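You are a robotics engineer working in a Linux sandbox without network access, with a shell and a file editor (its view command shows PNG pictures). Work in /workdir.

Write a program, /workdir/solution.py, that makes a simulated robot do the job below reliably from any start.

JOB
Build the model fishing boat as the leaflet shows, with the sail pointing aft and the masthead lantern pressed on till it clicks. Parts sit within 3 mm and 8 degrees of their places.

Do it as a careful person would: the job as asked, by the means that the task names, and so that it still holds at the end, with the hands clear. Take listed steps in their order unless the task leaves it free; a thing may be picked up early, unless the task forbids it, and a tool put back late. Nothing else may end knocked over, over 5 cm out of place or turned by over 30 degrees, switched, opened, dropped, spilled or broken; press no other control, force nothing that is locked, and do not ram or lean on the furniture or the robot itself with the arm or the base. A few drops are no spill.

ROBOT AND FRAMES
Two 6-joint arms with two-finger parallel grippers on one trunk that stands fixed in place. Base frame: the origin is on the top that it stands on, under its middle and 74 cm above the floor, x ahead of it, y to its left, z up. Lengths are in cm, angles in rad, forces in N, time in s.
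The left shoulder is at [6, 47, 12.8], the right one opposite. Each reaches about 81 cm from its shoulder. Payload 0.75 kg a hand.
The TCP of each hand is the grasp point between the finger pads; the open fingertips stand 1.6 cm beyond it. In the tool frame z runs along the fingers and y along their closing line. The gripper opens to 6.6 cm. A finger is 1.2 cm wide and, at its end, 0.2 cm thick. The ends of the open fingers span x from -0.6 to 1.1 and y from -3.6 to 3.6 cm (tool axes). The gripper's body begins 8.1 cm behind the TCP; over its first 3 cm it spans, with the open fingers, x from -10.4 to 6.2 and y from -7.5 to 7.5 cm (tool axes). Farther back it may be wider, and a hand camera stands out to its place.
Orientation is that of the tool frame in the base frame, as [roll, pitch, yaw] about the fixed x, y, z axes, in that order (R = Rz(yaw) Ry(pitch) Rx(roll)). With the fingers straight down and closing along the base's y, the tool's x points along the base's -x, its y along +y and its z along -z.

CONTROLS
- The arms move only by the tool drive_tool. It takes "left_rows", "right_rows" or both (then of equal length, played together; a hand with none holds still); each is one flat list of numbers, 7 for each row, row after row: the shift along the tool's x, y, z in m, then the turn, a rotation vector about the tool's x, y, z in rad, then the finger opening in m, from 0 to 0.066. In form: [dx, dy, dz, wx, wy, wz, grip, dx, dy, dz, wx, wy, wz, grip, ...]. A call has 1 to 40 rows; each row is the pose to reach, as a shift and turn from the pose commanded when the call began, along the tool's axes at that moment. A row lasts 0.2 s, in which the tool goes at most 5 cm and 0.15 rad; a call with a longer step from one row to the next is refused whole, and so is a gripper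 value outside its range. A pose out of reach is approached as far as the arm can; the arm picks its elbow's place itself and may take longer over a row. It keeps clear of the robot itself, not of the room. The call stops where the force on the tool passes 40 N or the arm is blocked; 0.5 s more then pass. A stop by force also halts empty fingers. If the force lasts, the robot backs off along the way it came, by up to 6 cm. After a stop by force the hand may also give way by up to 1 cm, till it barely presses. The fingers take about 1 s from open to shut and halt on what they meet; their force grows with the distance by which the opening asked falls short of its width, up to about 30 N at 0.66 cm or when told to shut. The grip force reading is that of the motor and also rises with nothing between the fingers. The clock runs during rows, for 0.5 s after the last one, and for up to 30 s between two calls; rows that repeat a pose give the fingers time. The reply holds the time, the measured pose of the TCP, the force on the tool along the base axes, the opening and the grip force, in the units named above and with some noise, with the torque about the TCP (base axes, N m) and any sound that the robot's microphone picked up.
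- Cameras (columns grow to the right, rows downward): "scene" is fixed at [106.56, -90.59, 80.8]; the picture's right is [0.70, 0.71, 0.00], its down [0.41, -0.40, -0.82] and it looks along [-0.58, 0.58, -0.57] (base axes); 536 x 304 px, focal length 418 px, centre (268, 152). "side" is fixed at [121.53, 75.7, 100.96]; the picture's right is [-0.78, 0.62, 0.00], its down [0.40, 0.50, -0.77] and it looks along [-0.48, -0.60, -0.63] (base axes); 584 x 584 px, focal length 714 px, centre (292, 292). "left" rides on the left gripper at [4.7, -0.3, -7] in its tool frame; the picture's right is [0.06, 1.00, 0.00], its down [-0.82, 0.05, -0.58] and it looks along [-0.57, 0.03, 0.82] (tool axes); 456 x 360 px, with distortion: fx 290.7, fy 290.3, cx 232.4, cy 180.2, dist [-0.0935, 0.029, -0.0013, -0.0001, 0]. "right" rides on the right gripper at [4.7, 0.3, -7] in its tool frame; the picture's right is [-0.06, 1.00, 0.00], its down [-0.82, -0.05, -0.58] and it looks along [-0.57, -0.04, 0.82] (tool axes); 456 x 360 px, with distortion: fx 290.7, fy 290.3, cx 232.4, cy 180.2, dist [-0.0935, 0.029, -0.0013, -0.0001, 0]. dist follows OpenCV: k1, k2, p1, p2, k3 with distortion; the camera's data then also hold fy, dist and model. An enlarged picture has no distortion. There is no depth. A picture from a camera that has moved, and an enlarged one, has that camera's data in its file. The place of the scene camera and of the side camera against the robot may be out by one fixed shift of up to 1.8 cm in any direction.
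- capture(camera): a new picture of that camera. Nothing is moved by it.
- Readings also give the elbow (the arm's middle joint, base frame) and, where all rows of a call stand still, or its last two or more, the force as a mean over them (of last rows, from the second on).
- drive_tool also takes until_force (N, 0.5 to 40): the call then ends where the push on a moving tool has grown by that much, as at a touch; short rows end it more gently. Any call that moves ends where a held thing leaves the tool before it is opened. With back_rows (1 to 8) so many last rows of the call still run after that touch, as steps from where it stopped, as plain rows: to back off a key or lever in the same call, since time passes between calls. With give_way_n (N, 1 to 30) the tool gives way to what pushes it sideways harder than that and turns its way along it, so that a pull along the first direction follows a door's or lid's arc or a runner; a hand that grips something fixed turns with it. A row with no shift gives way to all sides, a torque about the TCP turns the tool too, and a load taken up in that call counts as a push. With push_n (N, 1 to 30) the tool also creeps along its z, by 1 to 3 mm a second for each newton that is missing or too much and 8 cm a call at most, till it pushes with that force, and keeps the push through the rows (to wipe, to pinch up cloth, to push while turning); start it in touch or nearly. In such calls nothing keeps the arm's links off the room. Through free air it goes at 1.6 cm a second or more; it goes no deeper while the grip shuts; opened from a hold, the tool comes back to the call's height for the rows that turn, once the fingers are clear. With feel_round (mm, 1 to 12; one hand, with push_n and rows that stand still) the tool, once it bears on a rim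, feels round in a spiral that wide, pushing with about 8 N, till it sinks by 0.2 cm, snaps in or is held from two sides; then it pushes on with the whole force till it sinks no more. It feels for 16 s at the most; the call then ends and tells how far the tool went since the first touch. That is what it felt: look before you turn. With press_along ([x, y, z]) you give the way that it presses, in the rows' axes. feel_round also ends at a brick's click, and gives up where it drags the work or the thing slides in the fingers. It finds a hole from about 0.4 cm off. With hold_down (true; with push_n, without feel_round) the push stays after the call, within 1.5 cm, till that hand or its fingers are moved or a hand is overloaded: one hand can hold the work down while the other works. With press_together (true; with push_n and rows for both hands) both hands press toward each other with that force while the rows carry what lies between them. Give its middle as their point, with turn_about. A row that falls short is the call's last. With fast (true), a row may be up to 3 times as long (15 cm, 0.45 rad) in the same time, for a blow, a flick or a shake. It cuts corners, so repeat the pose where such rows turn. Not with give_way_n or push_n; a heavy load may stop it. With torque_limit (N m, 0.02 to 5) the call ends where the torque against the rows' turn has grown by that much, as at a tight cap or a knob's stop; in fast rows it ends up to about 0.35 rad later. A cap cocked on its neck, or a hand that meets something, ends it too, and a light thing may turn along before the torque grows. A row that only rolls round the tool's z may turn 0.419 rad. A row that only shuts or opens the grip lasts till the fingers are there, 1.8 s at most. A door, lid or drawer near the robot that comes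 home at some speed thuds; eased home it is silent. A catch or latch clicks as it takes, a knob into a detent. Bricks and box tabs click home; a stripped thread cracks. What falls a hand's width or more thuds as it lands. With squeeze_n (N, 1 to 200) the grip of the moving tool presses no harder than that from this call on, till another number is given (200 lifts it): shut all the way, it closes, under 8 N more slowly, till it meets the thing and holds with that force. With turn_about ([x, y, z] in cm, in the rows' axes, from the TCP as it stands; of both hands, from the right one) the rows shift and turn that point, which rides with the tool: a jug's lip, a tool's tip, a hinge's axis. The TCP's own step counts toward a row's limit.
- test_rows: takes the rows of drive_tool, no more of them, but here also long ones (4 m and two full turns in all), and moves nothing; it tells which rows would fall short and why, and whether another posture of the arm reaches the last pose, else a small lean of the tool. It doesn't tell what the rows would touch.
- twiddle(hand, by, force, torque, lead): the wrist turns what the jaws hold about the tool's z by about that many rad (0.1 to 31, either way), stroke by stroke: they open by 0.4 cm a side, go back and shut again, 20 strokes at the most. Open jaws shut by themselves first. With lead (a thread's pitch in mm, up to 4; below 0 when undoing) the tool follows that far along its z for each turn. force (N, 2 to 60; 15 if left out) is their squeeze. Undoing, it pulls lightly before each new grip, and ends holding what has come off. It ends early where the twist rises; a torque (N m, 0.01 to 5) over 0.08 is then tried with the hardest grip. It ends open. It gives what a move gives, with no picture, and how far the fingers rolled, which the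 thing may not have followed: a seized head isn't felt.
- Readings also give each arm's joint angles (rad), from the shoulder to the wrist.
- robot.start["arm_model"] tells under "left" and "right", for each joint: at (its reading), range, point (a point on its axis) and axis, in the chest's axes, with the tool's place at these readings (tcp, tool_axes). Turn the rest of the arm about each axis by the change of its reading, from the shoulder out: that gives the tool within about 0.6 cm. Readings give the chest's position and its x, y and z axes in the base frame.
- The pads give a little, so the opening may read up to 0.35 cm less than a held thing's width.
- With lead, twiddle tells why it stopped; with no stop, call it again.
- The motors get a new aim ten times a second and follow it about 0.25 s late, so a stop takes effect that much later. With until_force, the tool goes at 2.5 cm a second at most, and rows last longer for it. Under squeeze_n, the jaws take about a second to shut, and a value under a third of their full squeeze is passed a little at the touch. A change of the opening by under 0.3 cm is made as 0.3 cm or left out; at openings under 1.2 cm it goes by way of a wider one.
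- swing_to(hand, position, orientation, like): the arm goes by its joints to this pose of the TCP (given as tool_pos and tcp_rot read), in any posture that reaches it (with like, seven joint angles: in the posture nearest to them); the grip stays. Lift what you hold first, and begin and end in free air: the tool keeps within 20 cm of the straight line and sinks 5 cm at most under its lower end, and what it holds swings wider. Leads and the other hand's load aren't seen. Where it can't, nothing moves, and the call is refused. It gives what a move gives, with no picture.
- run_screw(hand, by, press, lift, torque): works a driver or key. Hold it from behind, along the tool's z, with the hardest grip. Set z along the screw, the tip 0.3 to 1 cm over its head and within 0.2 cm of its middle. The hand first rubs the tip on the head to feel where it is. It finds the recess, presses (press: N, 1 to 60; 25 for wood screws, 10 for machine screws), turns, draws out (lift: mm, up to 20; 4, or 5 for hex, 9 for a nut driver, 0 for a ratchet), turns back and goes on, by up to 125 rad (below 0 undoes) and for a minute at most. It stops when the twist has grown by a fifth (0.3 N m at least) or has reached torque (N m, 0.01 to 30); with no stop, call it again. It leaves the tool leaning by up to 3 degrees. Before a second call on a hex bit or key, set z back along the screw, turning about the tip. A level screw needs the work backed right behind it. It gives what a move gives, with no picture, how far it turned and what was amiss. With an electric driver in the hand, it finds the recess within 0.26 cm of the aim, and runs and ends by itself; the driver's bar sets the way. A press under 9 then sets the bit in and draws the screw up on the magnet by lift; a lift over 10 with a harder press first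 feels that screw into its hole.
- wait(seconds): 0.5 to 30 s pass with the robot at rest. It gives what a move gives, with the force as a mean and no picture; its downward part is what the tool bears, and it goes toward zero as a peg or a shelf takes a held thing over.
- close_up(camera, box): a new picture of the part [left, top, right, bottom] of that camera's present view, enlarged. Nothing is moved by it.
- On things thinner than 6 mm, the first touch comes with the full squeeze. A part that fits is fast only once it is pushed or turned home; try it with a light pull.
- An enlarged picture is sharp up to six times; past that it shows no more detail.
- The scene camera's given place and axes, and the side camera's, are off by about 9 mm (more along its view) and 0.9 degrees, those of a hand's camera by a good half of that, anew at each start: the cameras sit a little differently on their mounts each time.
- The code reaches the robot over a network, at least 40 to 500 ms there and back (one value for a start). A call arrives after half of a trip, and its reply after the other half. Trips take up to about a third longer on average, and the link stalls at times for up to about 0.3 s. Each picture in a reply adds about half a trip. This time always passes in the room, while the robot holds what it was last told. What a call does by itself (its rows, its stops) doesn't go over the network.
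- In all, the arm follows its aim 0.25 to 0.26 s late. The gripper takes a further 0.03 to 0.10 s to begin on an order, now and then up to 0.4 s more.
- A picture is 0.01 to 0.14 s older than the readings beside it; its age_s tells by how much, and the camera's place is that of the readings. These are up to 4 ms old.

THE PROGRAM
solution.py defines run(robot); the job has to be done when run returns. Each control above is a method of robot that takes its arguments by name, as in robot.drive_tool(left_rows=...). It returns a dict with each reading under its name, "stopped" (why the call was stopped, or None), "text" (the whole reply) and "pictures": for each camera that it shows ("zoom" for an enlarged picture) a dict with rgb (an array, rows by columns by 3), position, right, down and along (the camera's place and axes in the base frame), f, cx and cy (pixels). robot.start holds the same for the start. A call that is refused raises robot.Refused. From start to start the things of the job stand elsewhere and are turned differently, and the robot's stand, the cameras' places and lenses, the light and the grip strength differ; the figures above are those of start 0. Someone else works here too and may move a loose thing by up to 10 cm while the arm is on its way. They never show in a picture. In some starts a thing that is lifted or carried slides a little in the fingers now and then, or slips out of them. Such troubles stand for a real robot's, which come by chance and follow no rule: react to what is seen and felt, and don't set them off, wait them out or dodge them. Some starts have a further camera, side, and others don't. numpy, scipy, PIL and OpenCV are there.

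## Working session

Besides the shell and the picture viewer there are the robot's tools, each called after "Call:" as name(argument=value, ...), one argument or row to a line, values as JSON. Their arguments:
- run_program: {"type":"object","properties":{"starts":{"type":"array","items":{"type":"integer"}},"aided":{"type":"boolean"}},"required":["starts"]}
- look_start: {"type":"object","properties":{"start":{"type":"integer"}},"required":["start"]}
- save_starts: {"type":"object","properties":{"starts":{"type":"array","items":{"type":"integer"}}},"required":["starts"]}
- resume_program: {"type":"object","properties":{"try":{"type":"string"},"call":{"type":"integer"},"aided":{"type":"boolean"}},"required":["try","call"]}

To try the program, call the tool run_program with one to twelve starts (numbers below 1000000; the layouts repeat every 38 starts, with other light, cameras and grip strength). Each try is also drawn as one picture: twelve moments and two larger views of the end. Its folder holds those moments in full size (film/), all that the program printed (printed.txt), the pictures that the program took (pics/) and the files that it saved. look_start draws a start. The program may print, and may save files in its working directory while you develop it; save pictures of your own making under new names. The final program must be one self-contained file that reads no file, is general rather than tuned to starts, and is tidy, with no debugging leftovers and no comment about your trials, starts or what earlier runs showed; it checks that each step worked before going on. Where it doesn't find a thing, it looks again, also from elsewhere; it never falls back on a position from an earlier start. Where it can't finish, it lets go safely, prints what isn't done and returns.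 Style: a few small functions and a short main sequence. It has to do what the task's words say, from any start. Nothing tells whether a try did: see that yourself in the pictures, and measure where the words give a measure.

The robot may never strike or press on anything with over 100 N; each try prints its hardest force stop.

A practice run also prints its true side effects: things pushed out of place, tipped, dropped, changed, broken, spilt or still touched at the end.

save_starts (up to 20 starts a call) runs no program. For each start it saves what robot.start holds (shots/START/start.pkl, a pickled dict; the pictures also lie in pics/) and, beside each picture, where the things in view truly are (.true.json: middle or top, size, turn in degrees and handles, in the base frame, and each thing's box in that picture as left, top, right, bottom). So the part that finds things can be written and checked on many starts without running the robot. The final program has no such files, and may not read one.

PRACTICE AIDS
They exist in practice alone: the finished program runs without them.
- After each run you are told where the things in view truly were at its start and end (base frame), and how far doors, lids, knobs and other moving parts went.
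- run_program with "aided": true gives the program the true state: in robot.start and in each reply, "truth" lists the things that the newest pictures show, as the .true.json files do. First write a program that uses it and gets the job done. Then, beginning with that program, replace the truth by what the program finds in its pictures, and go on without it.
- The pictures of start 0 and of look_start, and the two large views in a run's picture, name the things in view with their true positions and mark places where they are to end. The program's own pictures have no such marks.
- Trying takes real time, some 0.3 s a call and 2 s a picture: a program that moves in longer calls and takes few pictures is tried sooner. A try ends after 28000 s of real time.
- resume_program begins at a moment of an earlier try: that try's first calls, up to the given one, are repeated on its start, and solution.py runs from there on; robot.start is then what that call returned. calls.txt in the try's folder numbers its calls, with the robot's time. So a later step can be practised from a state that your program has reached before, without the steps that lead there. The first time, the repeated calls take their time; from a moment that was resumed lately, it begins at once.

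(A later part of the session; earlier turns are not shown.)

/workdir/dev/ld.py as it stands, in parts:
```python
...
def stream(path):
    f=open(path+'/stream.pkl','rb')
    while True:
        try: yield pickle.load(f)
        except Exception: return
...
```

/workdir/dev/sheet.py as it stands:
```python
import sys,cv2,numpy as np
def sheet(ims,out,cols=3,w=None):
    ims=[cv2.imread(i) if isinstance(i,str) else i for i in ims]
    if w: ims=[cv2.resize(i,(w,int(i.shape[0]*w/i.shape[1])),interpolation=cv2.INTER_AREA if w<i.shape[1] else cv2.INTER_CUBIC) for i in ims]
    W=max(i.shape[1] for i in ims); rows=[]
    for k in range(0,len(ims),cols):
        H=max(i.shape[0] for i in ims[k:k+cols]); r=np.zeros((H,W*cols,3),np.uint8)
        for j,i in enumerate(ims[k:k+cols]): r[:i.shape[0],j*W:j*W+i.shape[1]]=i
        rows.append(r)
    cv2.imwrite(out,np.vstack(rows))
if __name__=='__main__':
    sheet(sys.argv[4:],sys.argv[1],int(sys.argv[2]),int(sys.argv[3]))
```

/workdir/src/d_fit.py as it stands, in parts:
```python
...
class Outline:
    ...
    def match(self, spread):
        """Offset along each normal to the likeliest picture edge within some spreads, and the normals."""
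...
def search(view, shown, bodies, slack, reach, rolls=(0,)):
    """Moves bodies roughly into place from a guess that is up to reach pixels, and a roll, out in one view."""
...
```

Call:
run_program(
  starts=[108,91,116,237,148,95],
  aided=true,
)

```text
start 108: the program ran to its end; ended at 4831 s after 2707 calls; force stops 0; side effects: none; picture: runs/027_start108/film.png
truly, at the start (base frame, cm): model boat hull middle [48.9, -12.7, 6.2], turned -13.0 degrees; cabin block middle [45.2, -37.2, 1.7], turned 90.0 degrees; wheelhouse block middle [45.2, -28.2, 1.9], turned 90.0 degrees; wheelhouse roof middle [53.7, -37.2, 1.7], turned 90.0 degrees; boat funnel middle [53.2, -28.2, 3.1], turned 90.0 degrees; red side lantern middle [61.7, -39.2, 1.4], turned 90.0 degrees; green side lantern middle [61.7, -33.7, 1.4], turned 90.0 degrees; model lifebuoy middle [61.7, -27.7, 1.0], turned 90.0 degrees; foremast middle [43.5, 21.0, 6.5], turned 90.0 degrees; mizzen sail middle [43.5, 29.5, 6.0], turned 90.0 degrees; hatch cover middle [52.0, 21.5, 1.4], turned 90.0 degrees; model capstan middle [52.0, 31.0, 1.8], turned 90.0 degrees; lookout barrel middle [60.5, 21.5, 1.2], turned 90.0 degrees; masthead lantern middle [60.5, 31.0, 1.6], turned 90.0 degrees; boat leaflet middle [18.2, -10.1, 13.3], turned 91.0 degrees; teal parts tray middle [52.0, 26.0, 1.2], turned 90.0 degrees
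truly, at the end (base frame, cm): model boat hull middle [41.9, -0.1, 6.2], turned 66.0 degrees; cabin block middle [40.1, -4.2, 7.4], turned 66.0 degrees; wheelhouse block middle [40.0, -4.1, 10.0], turned 66.0 degrees; wheelhouse roof middle [53.7, -37.2, 1.7], turned 90.0 degrees; boat funnel middle [37.8, -9.1, 8.8], turned 125.0 degrees; red side lantern middle [38.4, 1.8, 6.9], turned 13.0 degrees; green side lantern middle [43.1, -6.1, 6.9], turned -101.0 degrees; model lifebuoy middle [39.4, -5.3, 11.9], turned 156.0 degrees; foremast middle [44.9, 6.7, 12.2], turned 91.0 degrees; mizzen sail middle [35.4, -14.6, 11.7], turned 66.0 degrees; hatch cover middle [42.9, 2.1, 7.2], turned 66.0 degrees; model capstan middle [46.6, 10.4, 7.5], turned 42.0 degrees; lookout barrel middle [44.9, 6.7, 14.9], turned 74.0 degrees; masthead lantern middle [44.9, 6.7, 18.4], turned 67.0 degrees; teal parts tray middle [51.9, 26.1, 1.2], turned 90.0 degrees; boat leaflet middle [18.2, -10.1, 13.3], turned 91.0 degrees

start 91: the program ran to its end; ended at 3755 s after 1921 calls; force stops 0; side effects: boat green light is still touched; picture: runs/027_start91/film.png
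truly, at the start (base frame, cm): model boat hull middle [47.6, -12.5, 6.2], turned -22.0 degrees; cabin block middle [44.6, -40.0, 1.7], turned 87.0 degrees; wheelhouse block middle [45.1, -31.0, 1.9], turned 87.0 degrees; wheelhouse roof middle [53.0, -40.5, 1.7], turned 87.0 degrees; boat funnel middle [53.1, -31.5, 3.1], turned 87.0 degrees; red side lantern middle [60.9, -43.0, 1.4], turned 87.0 degrees; green side lantern middle [61.2, -37.5, 1.4], turned 87.0 degrees; model lifebuoy middle [61.6, -31.5, 1.0], turned 87.0 degrees; foremast middle [45.0, 22.9, 6.5], turned 97.0 degrees; mizzen sail middle [44.0, 31.3, 6.0], turned 97.0 degrees; hatch cover middle [53.4, 24.4, 1.4], turned 97.0 degrees; model capstan middle [52.3, 33.8, 1.8], turned 97.0 degrees; lookout barrel middle [61.8, 25.4, 1.2], turned 97.0 degrees; masthead lantern middle [60.7, 34.8, 1.6], turned 97.0 degrees; boat leaflet middle [18.1, -6.1, 13.3], turned 93.0 degrees; teal parts tray middle [52.8, -36.5, 0.6], turned 87.0 degrees
truly, at the end (base frame, cm): model boat hull middle [34.4, 5.0, 6.2], turned 93.0 degrees; cabin block middle [34.7, 0.5, 7.4], turned 93.0 degrees; wheelhouse block middle [34.7, 0.5, 10.0], turned -87.0 degrees; wheelhouse roof middle [53.1, -40.5, 1.7], turned 87.0 degrees; boat funnel middle [53.1, -31.5, 3.1], turned 87.0 degrees; green side lantern middle [36.1, 2.0, 14.1], turned 157.0 degrees; model lifebuoy middle [61.6, -31.5, 1.0], turned 87.0 degrees; foremast middle [45.0, 22.9, 6.5], turned 97.0 degrees; mizzen sail middle [44.0, 31.3, 6.0], turned 97.0 degrees; hatch cover middle [53.4, 24.4, 1.4], turned 97.0 degrees; model capstan middle [52.3, 33.8, 1.8], turned 97.0 degrees; lookout barrel middle [61.8, 25.4, 1.2], turned 97.0 degrees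; masthead lantern middle [41.8, 46.5, 0.8], turned 91.0 degrees; boat leaflet middle [18.1, -6.1, 13.3], turned 93.0 degrees; teal parts tray middle [52.9, 28.8, 1.2], turned 97.0 degrees; teal parts tray middle [52.8, -36.5, 0.6], turned 87.0 degrees

start 116: the program ran to its end; ended at 6189 s after 2988 calls; force stops 0; side effects: none; picture: runs/027_start116/film.png
truly, at the start (base frame, cm): model boat hull middle [49.4, -7.8, 6.2], turned -7.0 degrees; cabin block middle [44.5, -36.7, 1.7], turned 86.0 degrees; wheelhouse block middle [45.2, -27.7, 1.9], turned 86.0 degrees; wheelhouse roof middle [53.0, -37.3, 1.7], turned 86.0 degrees; boat funnel middle [53.2, -28.3, 3.1], turned 86.0 degrees; red side lantern middle [60.8, -39.9, 1.4], turned 86.0 degrees; green side lantern middle [61.2, -34.4, 1.4], turned 86.0 degrees; model lifebuoy middle [61.7, -28.4, 1.0], turned 86.0 degrees; foremast middle [43.6, 21.8, 6.5], turned 90.0 degrees; mizzen sail middle [43.6, 30.3, 6.0], turned 90.0 degrees; hatch cover middle [52.1, 22.2, 1.4], turned 90.0 degrees; model capstan middle [52.1, 31.7, 1.8], turned 90.0 degrees; lookout barrel middle [60.6, 22.2, 1.2], turned 90.0 degrees; masthead lantern middle [60.6, 31.7, 1.6], turned 90.0 degrees
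truly, at the end (base frame, cm): model boat hull middle [34.9, 6.3, 6.2], turned 95.0 degrees; cabin block middle [35.2, 1.8, 7.4], turned 95.0 degrees; wheelhouse block middle [35.2, 1.8, 10.0], turned 95.0 degrees; wheelhouse roof middle [53.0, -37.5, 1.7], turned 88.0 degrees; boat funnel middle [35.7, -3.6, 8.8], turned -93.0 degrees; green side lantern middle [36.7, 4.0, 12.3], turned 4.0 degrees; model lifebuoy middle [35.4, 0.6, 11.9], turned 127.0 degrees; foremast middle [34.3, 13.6, 12.2], turned 57.0 degrees; mizzen sail middle [36.2, -9.5, 11.7], turned 95.0 degrees; hatch cover middle [34.7, 8.6, 7.2], turned 95.0 degrees; model capstan middle [33.9, 17.7, 7.5], turned 32.0 degrees; lookout barrel middle [34.2, 13.6, 14.9], turned 60.0 degrees; masthead lantern middle [34.3, 13.6, 18.4], turned 39.0 degrees; boat leaflet middle [18.9, -0.4, 13.3], turned 98.0 degrees; teal parts tray middle [52.1, 26.8, 1.2], turned 90.0 degrees; teal parts tray middle [52.8, -33.3, 0.6], turned 86.0 degrees

start 237: the program ran to its end; ended at 5132 s after 2771 calls; force stops 0; side effects: none; picture: runs/027_start237/film.png
truly, at the start (base frame, cm): model boat hull middle [49.1, -12.1, 6.2], turned 17.0 degrees; cabin block middle [47.5, -41.0, 1.7], turned 89.0 degrees; wheelhouse block middle [47.7, -32.0, 1.9], turned 89.0 degrees; wheelhouse roof middle [56.0, -41.2, 1.7], turned 89.0 degrees; boat funnel middle [55.7, -32.2, 3.1], turned 89.0 degrees; red side lantern middle [63.9, -43.4, 1.4], turned 89.0 degrees; green side lantern middle [64.1, -37.9, 1.4], turned 89.0 degrees; model lifebuoy middle [64.2, -31.9, 1.0], turned 89.0 degrees; foremast middle [46.3, 22.7, 6.5], turned 89.0 degrees; mizzen sail middle [46.5, 31.3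, 6.0], turned 89.0 degrees; hatch cover middle [54.8, 23.1, 1.4], turned 89.0 degrees; model capstan middle [55.0, 32.6, 1.8], turned 89.0 degrees; lookout barrel middle [63.3, 23.0, 1.2], turned 89.0 degrees; masthead lantern middle [63.5, 32.5, 1.6], turned 89.0 degrees; boat leaflet middle [19.7, -10.0, 13.3], turned 86.0 degrees; teal parts tray middle [54.9, 27.6, 1.2], turned 89.0 degrees
truly, at the end (base frame, cm): model boat hull middle [44.3, 1.6, 6.2], turned 83.0 degrees; cabin block middle [43.8, -2.8, 7.4], turned 83.0 degrees; wheelhouse block middle [43.7, -2.8, 10.0], turned -97.0 degrees; wheelhouse roof middle [56.0, -41.2, 1.7], turned 89.0 degrees; boat funnel middle [43.1, -8.2, 8.8], turned 148.0 degrees; red side lantern middle [44.7, 1.0, 6.9], turned -79.0 degrees; green side lantern middle [49.5, 3.3, 0.7], turned 172.0 degrees; model lifebuoy middle [43.6, -3.9, 11.9], turned -37.0 degrees; foremast middle [31.1, 23.2, 0.6], turned -131.0 degrees; mizzen sail middle [42.4, -14.2, 11.7], turned 83.0 degrees; hatch cover middle [44.5, 4.0, 7.2], turned 84.0 degrees; model capstan middle [45.6, 13.0, 7.5], turned 57.0 degrees; lookout barrel middle [42.7, 12.1, 6.9], turned -164.0 degrees; masthead lantern middle [31.9, 8.9, 0.8], turned -138.0 degrees; teal parts tray middle [55.6, -37.2, 0.6], turned 89.0 degrees; teal parts tray middle [54.9, 27.6, 1.2], turned 89.0 degrees

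start 148: the program ran to its end; ended at 8189 s after 4172 calls; force stops 0; side effects: none; picture: runs/027_start148/film.png
truly, at the start (base frame, cm): model boat hull middle [53.6, -3.4, 6.2], turned 22.0 degrees; cabin block middle [44.4, -31.4, 1.7], turned 91.0 degrees; wheelhouse block middle [44.3, -22.4, 1.9], turned 91.0 degrees; wheelhouse roof middle [52.9, -31.3, 1.7], turned 91.0 degrees; boat funnel middle [52.3, -22.3, 3.1], turned 91.0 degrees; red side lantern middle [61.0, -33.1, 1.4], turned 91.0 degrees; green side lantern middle [60.9, -27.6, 1.4], turned 91.0 degrees; model lifebuoy middle [60.8, -21.6, 1.0], turned 91.0 degrees; foremast middle [46.9, 34.6, 6.5], turned 86.0 degrees; mizzen sail middle [47.5, 43.1, 6.0], turned 86.0 degrees; hatch cover middle [55.4, 34.5, 1.4], turned 86.0 degrees; model capstan middle [56.1, 44.0, 1.8], turned 86.0 degrees; lookout barrel middle [63.9, 33.9, 1.2], turned 86.0 degrees; masthead lantern middle [64.6, 43.3, 1.6], turned 86.0 degrees
truly, at the end (base frame, cm): model boat hull middle [38.7, 7.3, 6.2], turned 82.0 degrees; cabin block middle [38.1, 2.9, 7.4], turned 82.0 degrees; wheelhouse block middle [38.1, 2.9, 10.0], turned -98.0 degrees; wheelhouse roof middle [52.9, -31.3, 1.7], turned 91.0 degrees; boat funnel middle [37.3, -2.5, 8.8], turned 138.0 degrees; green side lantern middle [68.6, -1.7, 0.7], turned 65.0 degrees; model lifebuoy middle [37.8, 1.4, 11.9], turned -133.0 degrees; foremast middle [39.8, 14.6, 12.2], turned -157.0 degrees; mizzen sail middle [36.4, -8.4, 11.7], turned 82.0 degrees; hatch cover middle [39.0, 9.6, 7.2], turned 82.0 degrees; model capstan middle [40.3, 18.6, 7.5], turned -8.0 degrees; lookout barrel middle [39.8, 14.6, 14.9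], turned 43.0 degrees; masthead lantern middle [39.8, 14.6, 18.4], turned -3.0 degrees; boat leaflet middle [19.9, 3.0, 13.3], turned 78.0 degrees; teal parts tray middle [55.7, 38.9, 1.2], turned 86.0 degrees; teal parts tray middle [52.4, -27.3, 0.6], turned 91.0 degrees

start 95: the program ran to its end; ended at 422 s after 328 calls; force stops 0; side effects: none; picture: runs/027_start95/film.png
truly, at the start (base frame, cm): model boat hull middle [54.0, -9.6, 6.2], turned -2.0 degrees; cabin block middle [44.6, -41.9, 1.7], turned 92.0 degrees; wheelhouse block middle [44.3, -32.9, 1.9], turned 92.0 degrees; wheelhouse roof middle [53.1, -41.6, 1.7], turned 92.0 degrees; boat funnel middle [52.3, -32.6, 3.1], turned 92.0 degrees; red side lantern middle [61.2, -43.3, 1.4], turned 92.0 degrees; green side lantern middle [61.0, -37.8, 1.4], turned 92.0 degrees; model lifebuoy middle [60.8, -31.8, 1.0], turned 92.0 degrees; foremast middle [45.2, 22.6, 6.5], turned 90.0 degrees; mizzen sail middle [45.2, 31.2, 6.0], turned 90.0 degrees; hatch cover middle [53.7, 23.1, 1.4], turned 90.0 degrees; model capstan middle [53.7, 32.6, 1.8], turned 90.0 degrees; lookout barrel middle [62.2, 23.1, 1.2], turned 90.0 degrees; masthead lantern middle [62.2, 32.6, 1.6], turned 90.0 degrees; boat leaflet middle [23.3, -16.6, 13.3], turned 82.0 degrees; teal parts tray middle [52.5, -37.6, 0.6], turned 92.0 degrees
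truly, at the end (base frame, cm): model boat hull middle [44.4, 0.3, 6.2], turned 72.0 degrees; cabin block middle [43.1, -4.0, 7.4], turned 73.0 degrees; wheelhouse block middle [43.1, -4.0, 10.0], turned 73.0 degrees; wheelhouse roof middle [53.1, -41.6, 1.7], turned 92.0 degrees; boat funnel middle [52.3, -32.6, 3.1], turned 92.0 degrees; red side lantern middle [39.1, -1.6, 7.1], turned 4.0 degrees; green side lantern middle [61.0, -37.8, 1.4], turned 92.0 degrees; model lifebuoy middle [60.8, -31.8, 1.0], turned 92.0 degrees; foremast middle [45.2, 22.6, 6.5], turned 90.0 degrees; mizzen sail middle [45.2, 31.2, 6.0], turned 90.0 degrees; hatch cover middle [53.7, 23.1, 1.4], turned 90.0 degrees; model capstan middle [53.7, 32.6, 1.8], turned 90.0 degrees; lookout barrel middle [62.2, 23.1, 1.2], turned 90.0 degrees; masthead lantern middle [62.2, 32.6, 1.6], turned 90.0 degrees; boat leaflet middle [23.3, -16.6, 13.3], turned 82.0 degrees; teal parts tray middle [53.7, 27.6, 1.2], turned 90.0 degrees
```

```bash
cd /workdir; for s in 108 95; do echo == $s; grep -A14 "CHECKPOINT roof" runs/027_start$s/notes.txt | cut -c1-170; done; tail -22 runs/027_start95/notes.txt | cut -c1-170; tail -12 runs/027_start91/notes.txt | cut -c1-170
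```

```text
== 108
[202 393 50] CHECKPOINT roof
[202 393 50]   plan right 14
[202 393 50]   plan left 14
[202 393 50]   plan right 14
[202 393 50]   plan left 14
[202 393 50] TROUBLE the roof is out of reach
[211 406 51] hull found 0.74 [33.76 .75] 85.1
[213 407 51]  sighting roof 0.26 [51.54 -36.87 .49] 0.17
[219 411 52] stock [.57 .73 .82 .79 .73 .82 .75 .71 .76 .75 .79 .72 .75]
[225 415 53] stock [.57 .72 .82 .79 .71 .81 .75 .71 .76 .75 .79 .71 .78]
[227 419 54] berth 1.25 1.25 1.24
[227 419 54]   plan right 14
[227 419 54]   plan left 14
[227 419 54]   plan right 14
[227 419 54]   plan left 14
== 95
[158 344 39] CHECKPOINT roof
[158 344 39]   plan right 14
[158 344 39]   plan left 14
[158 344 39]   plan right 14
[158 344 39]   plan left 14
[158 344 39] TROUBLE the roof is out of reach
[168 358 40] hull found 0.79 [43.02 1.65] 72.42
[170 360 40]  sighting roof 0.27 [51.72 -40.27 .49] 0.19
[176 362 41] stock [.67 .62 .83 .76 .75 .82 .83 .80 .75 .75 .77 .78 .78]
[182 366 41] stock [.68 .62 .83 .77 .75 .81 .83 .80 .76 .76 .78 .78 .79]
[184 369 43] berth 3.12 3.12 2.59
[184 369 43]   plan right 14
[184 369 43]   plan left 14
[184 369 43]   plan right 14
[184 369 43]   plan left 14
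[288 468 59]  down 2
[292 473 60]   look red lantern 0.77 0.82 0.8 hand [.03 .01 .03 -.02 .02 -.04] thing [-.00 -.01 -.01 .46 -.23 -.14]
[292 473 60]   offset [-.14 .10 -.11 -.23 .27 .02]
[298 479 60]   look red lantern 0.28 0.81 0.76 hand [-.03 -.01 -.00 .12 -.05 .11] thing [.21 -.08 .14 -.27 .59 -.08]
[298 479 60] TROUBLE the red lantern is not seen where it should be
[300 482 61] TROUBLE there is no clear way for the right arm
[302 484 62] TROUBLE there is no clear way for the right arm
[304 486 62] TROUBLE there is no clear way for the right arm
[306 488 63] TROUBLE there is no clear way for the right arm
[308 491 63] TROUBLE there is no clear way for the right arm
[308 491 63] GAVE UP red lantern there is no clear way for the right arm
[310 493 64] TROUBLE there is no clear way for the right arm
[312 495 64] TROUBLE there is no clear way for the right arm
[314 497 65] TROUBLE there is no clear way for the right arm
[316 500 65] TROUBLE there is no clear way for the right arm
[318 502 66] TROUBLE there is no clear way for the right arm
[320 504 66] TROUBLE there is no clear way for the right arm
[322 506 67] TROUBLE there is no clear way for the right arm
[324 508 67] TROUBLE there is no clear way for the right arm
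[326 510 68] TROUBLE there is no clear way for the right arm
[328 516 68] TROUBLE there is no clear way for the right arm
[328 516 68] end
[1906 5036 1269] GAVE UP green lantern row 1 steps farther than a row can; nothing moved
[1906 5037 1269] TROUBLE row 1 steps farther than a row can; nothing moved
[1906 5037 1269] TROUBLE row 1 steps farther than a row can; nothing moved
[1906 5037 1269] TROUBLE row 1 steps farther than a row can; nothing moved
[1906 5038 1269] TROUBLE row 1 steps farther than a row can; nothing moved
[1906 5038 1269] TROUBLE row 1 steps farther than a row can; nothing moved
[1906 5039 1269] TROUBLE row 1 steps farther than a row can; nothing moved
[1906 5039 1269] TROUBLE row 1 steps farther than a row can; nothing moved
[1906 5040 1269] TROUBLE row 1 steps farther than a row can; nothing moved
[1906 5040 1269] TROUBLE row 1 steps farther than a row can; nothing moved
[1906 5040 1269] TROUBLE row 1 steps farther than a row can; nothing moved
[1906 5040 1269] end
```

```bash
cd /workdir && cat > dev/story.py <<'EOF'
import sys,re,glob
for d in sorted(glob.glob('/workdir/runs/'+sys.argv[1]+'*')):
    on=None; out=[]
    for l in open(d+'/notes.txt'):
        m=re.match(r'\[(\d+) (\d+) (\d+)\] *(.*)',l)
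        if not m: continue
        n,t=int(m[1]),m[4]
        if t.startswith('SABOTAGE') and not re.search(sys.argv[2] if len(sys.argv)>2 else 'xxx',t): on=n; out=[t[9:]]
        elif on and t.startswith(('CHECKP','end')): print(d.split('start')[-1],on,n-on,'|'.join(out)[:700]); on=None
        elif on and t.startswith('sighting'): w=re.sub(r'sighting [a-z ]+','',t).split(); out.append('s'+w[0]+('/'+w[-1].split('.')[0] if float(w[0])>.22 else ''))
        elif on and t.startswith(('TROUBLE','GAVE')) and 'dropped' not in t: out.append(t.replace('TROUBLE','T').replace(' where it should be','')[:50])
        elif on and t.startswith(('PICK','SET','DONE')): out.append(re.sub(r'\.\d+','',t) if t[0]!='D' else 'DONE')
EOF
python dev/story.py 027 "red l|green l|lifebuoy"; grep -B8 -m1 "steps farther" runs/027_start91/notes.txt | cut -c1-330
```

```text
108 101 57 cabin [43.83 -34.15 5.05]|s0.09|s0.12|s0.38/0|PICK cabin right 4 4 5|DONE
108 2471 76 hatch cover [50.05 20.70 7.22]|s0.1|s0.15|s0.04|s0.03|s0.3/1|PICK hatch cover left 20 21 4|DONE
116 2530 57 funnel [51.79 -27.47 8.87]|s0.06|s0.08|s0.31/74|PICK funnel right 41 35 2|DONE
116 2807 181 masthead lantern [56.84 28.24 6.73]|s0.06|s0.05|s0.01|s0.1|s0.02|s0.06|s0.37/0|PICK masthead lantern left 12 11 1|T the masthead lantern is not seen|s0.03|s0.07|s0.01|s0.09|s0.03|s0.02|s0.38/0|PICK masthead lantern left 4 4 1|DONE
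148 115 62 wheelhouse [45.44 -20.13 5.03]|s0.06|s0.08|s0.4/0|PICK wheelhouse right 20 20 4|DONE
148 2870 214 sail [48.30 45.74 7.39]|s0.02|s0.1|s0.4/90|s0.24/0|PICK hatch cover left 10 9 4|SET DOWN [38 57 -] 0|PICK foremast left 60 60 1|SET DOWN [56 59 ] 90|PICK capstan left 4 3 2|SET DOWN [38 37 -] 0|T the sail is out of reach|s0.17|s0.1|s0.44/89|PICK sail left 90 4 1|SET DOWN [30 43 ] 90|PICK sail left 90 0 1|SET DOWN [35 50 ] 90|PICK sail left 60 30 1|SET DOWN [37 -5 6] 0|DONE|PICK sail right 12 12 1|DONE
237 106 61 cabin [48.80 -37.86 7.53]|s0.03|s0.11|s0.46/0|PICK cabin right 12 11 5|DONE
237 1900 386 foremast [42.06 19.47 8.20]|s0.05|s0.06|s0.31/89|T the foremast is out of reach|s0.26/89|s0.11|s0.07|s0.06|s0.0|s0.02|s0.05|s0.08|s0.05|s0.05|s0.08|s0.14|s0.09|s0.09|s0.07|s0.08|s0.16|PICK foremast left 90 3 1|SET DOWN [27 28 ] 90|PICK foremast left 47 42 1|SET DOWN [27 28 ] 90|PICK foremast left 47 42 1|T the foremast is not seen|s0.11|s0.07|s0.1|s0.32/89|T the foremast is out of reach|s0.23/89|T the foremast is out of reach|s0.23/90|T the foremast is out of reach|s0.23/90|T the foremast is out of reach|GAVE UP foremast the foremast is out of reach
91 140 111 wheelhouse [44.96 -23.50 6.62]|s0.05|s0.08|s0.39/179|PICK wheelhouse right 135 45 4|SET DOWN [40 -55 2] 90|PICK wheelhouse right 60 30 4|DONE
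[1896 4999 1268]   look green lantern 0.78 0.82 0.79 hand [-.02 -.01 .01 -.03 .02 -.09] thing [-.00 -.00 -.00 -.08 -.12 -.13]
[1896 4999 1268]   offset [-.03 -.02 1.34 -5.77 -.09 -1.11]
[1897 5001 1268]  enter
[1901 5007 1269]   look green lantern 0.78 0.82 0.79 hand [.04 -.01 -.02 -.08 -.09 -.06] thing [.00 .01 -.01 .14 -.15 -.03]
[1901 5007 1269]   offset [-.04 .08 1.22 -6.51 .27 -.96]
[1904 5032 1269] TEXT drive_tool ['right hand out of reach, approached as far as the arm can: row 39 (row 39: joint 4, 6 at its end (1 is at the shoulder); short by 0.0 cm and 0.087 rad)']
[1905 5033 1269] TEXT drive_tool ['right hand out of reach, approached as far as the arm can: row 1 (row 1: joint 4, 6 at its end (1 is at the shoulder); short by 0.1 cm and 0.052 rad)']
[1906 5034 1269] TEXT drive_tool ['right hand out of reach, approached as far as the arm can: row 2 (row 2: joint 4, 6 at its end (1 is at the shoulder); short by 0.3 cm and 0.105 rad)']
[1906 5035 1269] TROUBLE row 1 steps farther than a row can; nothing moved
```

```bash
cd /workdir && grep -E "^ *(189[5-9]|190[0-9])\b" runs/027_start91/calls.txt | cut -c1-200; ls -la runs/027_start91/stream.pkl; awk '/^\[18[6-9][0-9] /' runs/027_start91/notes.txt | grep -v "creep\|plan" | cut -c1-150 | tail -14; awk '/^\[(19[0-9][0-9]|2[012][0-9][0-9]) /' runs/027_start237/notes.txt | grep -v "creep\|plan\|seek\|stock\|tumble" | grep -v "sighting foremast 0\.[01]" | cut -c1-140 | head -50
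```

```text
1895 3723.3 s close_up
1896 3723.7 s close_up
1897 3725.8 s drive_tool
1898 3728.2 s drive_tool
1899 3728.5 s capture
1900 3728.8 s close_up
1901 3729.2 s close_up
1902 3731.4 s drive_tool
1903 3740.1 s drive_tool
1904 3748.7 s drive_tool
1905 3749.8 s drive_tool
1906 3750.9 s drive_tool
-rw-r--r-- 1 agent agent 439961123 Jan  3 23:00 runs/027_start91/stream.pkl
[1877 4969 1266]   gap [-.22 .27 -.49 -.06 1.33 .80]
[1877 4969 1266]  enter
[1881 4975 1267]   look green lantern 0.79 0.82 0.79 hand [-.02 .05 .05 -.09 -.14 .05] thing [.00 -.00 -.00 .16 .28 .20]
[1881 4975 1267]   offset [-.32 .06 .92 -2.79 -.30 -1.24]
[1882 4977 1267]  enter
[1886 4982 1267]   look green lantern 0.78 0.82 0.79 hand [-.06 .08 .04 .12 .07 -.04] thing [-.00 -.00 -.01 .18 .05 .06]
[1886 4982 1267]   offset [-.15 .06 1.12 -3.74 -.73 -1.55]
[1887 4984 1267]  enter
[1891 4990 1268]   look green lantern 0.77 0.82 0.79 hand [.00 .02 .07 -.05 .04 .08] thing [.00 .00 .01 -.11 -.01 -.11]
[1891 4990 1268]   offset [-.05 .01 1.28 -4.92 -.54 -1.39]
[1892 4992 1268]  enter
[1896 4999 1268]   look green lantern 0.78 0.82 0.79 hand [-.02 -.01 .01 -.03 .02 -.09] thing [-.00 -.00 -.00 -.08 -.12 -.13]
[1896 4999 1268]   offset [-.03 -.02 1.34 -5.77 -.09 -1.11]
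[1897 5001 1268]  enter
[1900 4640 1184] SABOTAGE foremast [42.06 19.47 8.20]
[1900 4640 1184] TROUBLE dropped foremast
[1910 4655 1185] hull found 0.77 [36.17 8.06] 91.33
[1916 4658 1185] suspects [.09 .07 .04 .01]
[1918 4665 1190]  sighting foremast 0.31 [43.12 15.42 .47] 89.02
[1924 4716 1223] TROUBLE the foremast is out of reach
[1932 4737 1224] hull found 0.77 [36.17 8.06] 91.33
[1934 4738 1224]  sighting foremast 0.26 [43.13 15.37 .53] 89.27
[1948 4749 1226] berth 38.51 28.93 20.48
[1948 4749 1226] hull left 4.45 20.0 [38.58 -3.90] 101.33
[1952 4757 1227]   look hull 0.81 0.81 0.75 hand [-.01 -.06 -.00 .05 .00 -.11] thing [.01 .00 .00 -.00 .00 .03]
[1954 4761 1227]   look hull 0.82 0.82 0.76 hand [.02 -.03 -.03 -.07 .21 .10] thing [.03 -.05 .00 .00 .00 .11]
[1956 4766 1227]  grip 4.49 4.45 32.7
[1957 4768 1227]   look hull 0.8 0.8 0.76 hand [.03 .01 -.05 -.01 -.10 .01] thing [.00 -.03 -.00 .21 .08 .03]
[1965 4875 1229] hull found 0.78 [39.05 -3.46] 99.55
[1973 4880 1229]  sighting red lantern 0.11 [37.24 6.92 6.89] 89.95
[1975 4881 1229]  sighting red lantern 0.07 [38.28 -6.20 12.56] 0.45
[1977 4882 1230] suspects [.43 .38 .38 .12]
[1981 4907 1241]  sighting red lantern 0.06 [40.65 -13.63 6.18] 45.89
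[1986 4936 1251]  sighting red lantern 0.0 [34.19 -26.03 2.27] 126.24
[1991 4968 1263]  sighting red lantern 0.02 [38.04 -14.86 2.31] 129.68
[1996 4998 1275]  sighting red lantern 0.05 [39.12 -4.10 6.56] 40.26
[2027 5065 1299]  sighting red lantern 0.08 [54.48 -43.13 1.05] 45.01
[2032 5098 1311]  sighting red lantern 0.05 [39.83 -14.47 7.36] 123.78
[2037 5129 1323]  sighting red lantern 0.05 [58.56 -43.29 1.09] 59.41
[2042 5152 1332]  sighting red lantern 0.08 [40.07 47.98 .48] 148.35
[2042 5152 1332]  sighting red lantern 0.14 [40.07 47.98 .48] 148.35
[2076 5260 1350]  sighting red lantern 0.09 [54.57 -43.27 .66] 78.79
[2081 5290 1363]  sighting red lantern 0.09 [41.49 -13.32 6.56] 143.43
[2086 5315 1372]  sighting red lantern 0.07 [40.01 47.99 .51] 152.83
[2090 5339 1384]  sighting red lantern 0.08 [58.71 -43.32 .74] 74.71
[2090 5339 1384]  sighting red lantern 0.16 [41.49 -13.32 6.56] 143.43
[2093 5349 1385] berth 26.17 20.61 18.11
[2093 5349 1385] hull right 4.45 12.0 [39.05 -7.46] 99.55
[2097 5357 1386]   look hull 0.8 0.8 0.73 hand [-.04 -.03 .01 .07 -.02 -.03] thing [-.01 .02 .00 -.00 .00 .03]
[2099 5362 1386]   look hull 0.78 0.78 0.75 hand [.00 -.29 -.03 .05 .05 -.01] thing [-.02 -.23 -.00 .00 -.00 -.07]
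[2101 5368 1386]  grip 4.49 4.45 32.7
[2102 5369 1387]   look hull 0.79 0.79 0.77 hand [-.06 -.14 .04 .01 -.25 -.03] thing [.01 .00 -.02 .04 -.10 .06]
[2109 5421 1387] hull found 0.78 [38.30 -6.29] 98.14
[2109 5441 1404] PICK foremast left 90.0 3.03 1.2
[2113 5460 1404]   look foremast 0.82 0.75 0.79 hand [.02 -.01 .05 .14 -.01 -.01] thing [.00 -.01 .10 .59 .21 .02]
[2115 5462 1404]   look foremast 0.84 0.47 0.82 hand [.05 -.06 -.03 .09 -.02 -.07] thing [-.05 .08 -.00 -.55 -.25 -.03]
[2117 5465 1404]  grip 1.05 1.2 33.1
[2118 5465 1404]   look foremast 0.82 0.63 0.82 hand [.08 .01 -.04 .00 -.01 .01] thing [-.02 -.06 .00 -.19 -.34 -.23]
[2119 5468 1405] SET DOWN [27.44 28.86 .60] 90.0
[2124 5483 1406] PICK foremast left 47.0 42.77 1.2
[2128 5490 1406]   look foremast 0.79 0.76 0.71 hand [-.02 .04 -.01 -.05 .32 .19] thing [.20 .03 -.11 .82 -.58 .09]
[2130 5492 1406]   look foremast 0.83 0.0 0.84 hand [.01 -.03 .01 .02 .02 .00] thing [-.01 .03 -.01 -1.75 -1.33 -.06]
[2133 5495 1407]  grip 1.04 1.2 33.2
[2134 5495 1407]   look foremast 0.77 0.0 0.79 hand [.00 .00 .00 -.00 -.00 .00] thing [-.01 .01 .03 .25 .09 .05]
```

View /workdir/runs/027_start237/film.png

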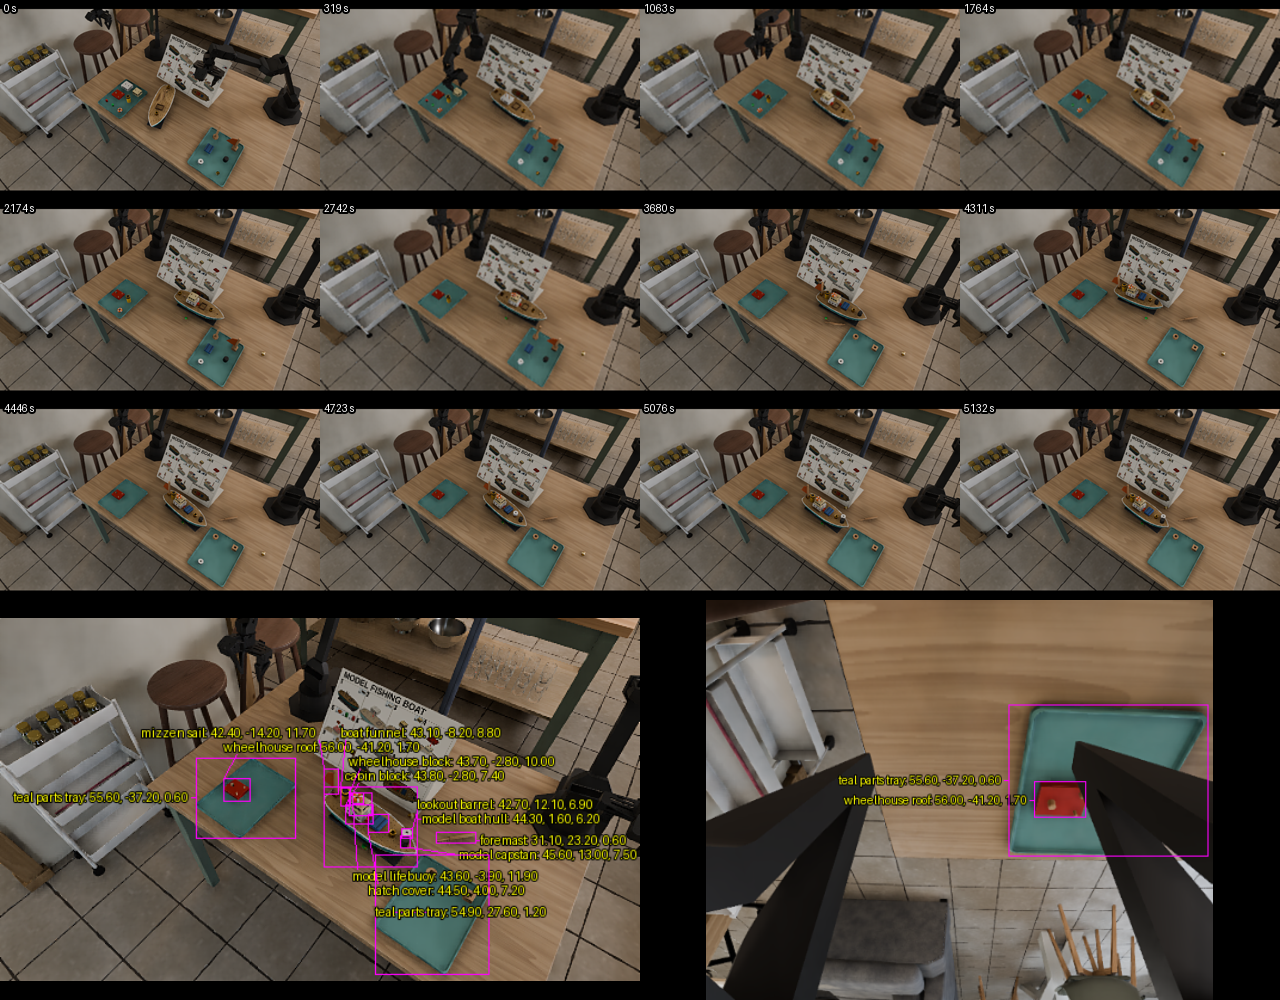

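```bash
cd /workdir && awk '/^\[(21[3-9][0-9]|22[0-8][0-9]) /' runs/027_start237/notes.txt | grep -v "creep\|plan .* 14$\|seek\|stock\|tumble\|hull found" | grep -v "sighting .* 0\.[01]" | cut -c1-140 | sed -n '4,34p'; echo; grep -c "out of reach, appr" runs/02[3-7]*/notes.txt runs/018*/notes.txt | grep -v ":0"; cat > dev/t44.py <<'EOF'
from ld import *
for n,(name,kw,r) in enumerate(stream('/workdir/runs/027_start91')):
    if 1876<=n and name=='drive_tool': print(n,r['right_joint angles'],len(kw['right_rows'])//7)
EOF
python dev/t44.py; awk '/^\[(28[0-9][0-9]|29[0-3][0-9]) /' runs/027_start116/notes.txt | sed -n '/PICK masthead lantern left 12/,/TROUBLE the mast/p' | tail -9 | cut -c1-140
```

```text
[2135 5499 1407] SET DOWN [27.44 28.86 .60] 90.0
[2140 5511 1408]   plan left 7.4
[2140 5511 1408] PICK foremast left 47.0 42.53 1.2
[2144 5516 1409]   look foremast 0.4 0.77 0.59 hand [.01 -.12 .09 -.03 -.05 .16] thing [.10 .11 -.46 -.74 -.76 -3.05]
[2144 5516 1409] TROUBLE the foremast is not seen where it should be
[2159 5533 1410] suspects [.07 .05 .04 .03]
[2166 5569 1425]  sighting foremast 0.32 [26.39 27.95 -.16] 89.46
[2172 5583 1430] TROUBLE the foremast is out of reach
[2182 5594 1431]  sighting foremast 0.23 [26.36 27.99 -.14] 89.66
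[2196 5603 1432] berth 4.8 1.24 0.17
[2196 5603 1432] hull right 4.45 12.0 [37.88 -2.35] 88.13
[2200 5612 1433]   look hull 0.8 0.8 0.75 hand [-.03 -.08 -.06 -.10 -.08 -.03] thing [-.00 .02 .00 -.00 .00 .06]
[2202 5616 1433]   look hull 0.8 0.8 0.77 hand [.00 .07 .08 .02 .15 -.03] thing [-.02 .12 .00 .00 -.00 -.12]
[2204 5620 1433]  grip 4.49 4.45 32.4
[2205 5622 1434]   look hull 0.8 0.8 0.77 hand [.03 -.15 -.08 .07 -.48 .15] thing [.03 .01 -.05 -.11 .05 .01]
[2220 5677 1437] berth 1.51 1.25 0.12
[2220 5677 1437] hull left 4.45 20.0 [44.20 3.09] 78.57
[2225 5687 1437]   look hull 0.81 0.81 0.73 hand [-.06 -.05 -.01 .05 -.03 .02] thing [-.00 .03 .00 -.00 .00 .08]
[2227 5691 1438]   look hull 0.82 0.82 0.76 hand [-.28 .31 -.05 -.07 .06 .20] thing [-.33 .30 -.00 -.00 -.00 .23]
[2229 5696 1438]  grip 4.49 4.45 33.1
[2230 5698 1438]   look hull 0.82 0.82 0.75 hand [-.07 -.12 .14 .07 .06 .07] thing [-.03 .03 .05 -.06 .04 -.05]
[2238 5783 1442] TROUBLE the foremast is out of reach
[2248 5793 1442]  sighting foremast 0.23 [26.34 28.03 -.07] 90.22
[2262 5803 1444] berth 0.17 0.17 0.17
[2262 5807 1447] TROUBLE the foremast is out of reach
[2272 5817 1448]  sighting foremast 0.23 [26.34 28.01 -.06] 90.41
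[2286 5827 1450] berth 0.17 0.17 0.17
[2286 5830 1453] TROUBLE the foremast is out of reach
[2286 5830 1453] GAVE UP foremast the foremast is out of reach
[2286 5830 1453] CHECKPOINT barrel

runs/027_start91/notes.txt:3
1877 [1.012, 0.269, 0.0, 1.796, 0.63, 0.117, 2.309] 5
1878 [1.026, 0.269, 0.0, 1.824, 0.696, 0.063, 2.238] 8
1882 [1.025, 0.269, 0.0, 1.803, 0.604, 0.099, 2.332] 4
1883 [1.035, 0.269, 0.0, 1.827, 0.627, 0.037, 2.302] 8
1887 [1.031, 0.269, 0.0, 1.813, 0.653, 0.07, 2.267] 4
1888 [1.037, 0.269, 0.0, 1.831, 0.689, 0.023, 2.224] 8
1892 [1.035, 0.269, 0.0, 1.819, 0.709, 0.044, 2.196] 4
1893 [1.038, 0.269, 0.0, 1.831, 0.677, 0.016, 2.224] 8
1897 [1.038, 0.269, 0.0, 1.819, 0.661, 0.037, 2.225] 4
1898 [1.045, 0.269, 0.0, 1.838, 0.721, 0.0, 2.171] 8
1902 [1.045, 0.269, 0.0, 1.836, 0.712, -0.002, 2.166] 4
1903 [1.045, 0.271, 0.0, 1.834, 1.649, -0.005, 2.896] 40
1904 [1.038, 0.265, 0.0, 1.829, 2.993, -0.012, 3.074] 40
1905 [1.038, 0.265, 0.0, 1.829, 2.993, -0.012, 3.074] 40
1906 [1.038, 0.265, 0.0, 1.829, 2.997, -0.01, 3.079] 39
[2877 7396 1786] PICK masthead lantern left 12.0 11.81 1.6
[2881 7404 1786]   look masthead lantern 0.07 0.0 0.6 hand [-.01 .02 -.02 .30 .26 .10] thing [-.59 -.06 .00 .00 -.01 -.14]
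[2881 7404 1786] TROUBLE the masthead lantern is not seen where it should be
```

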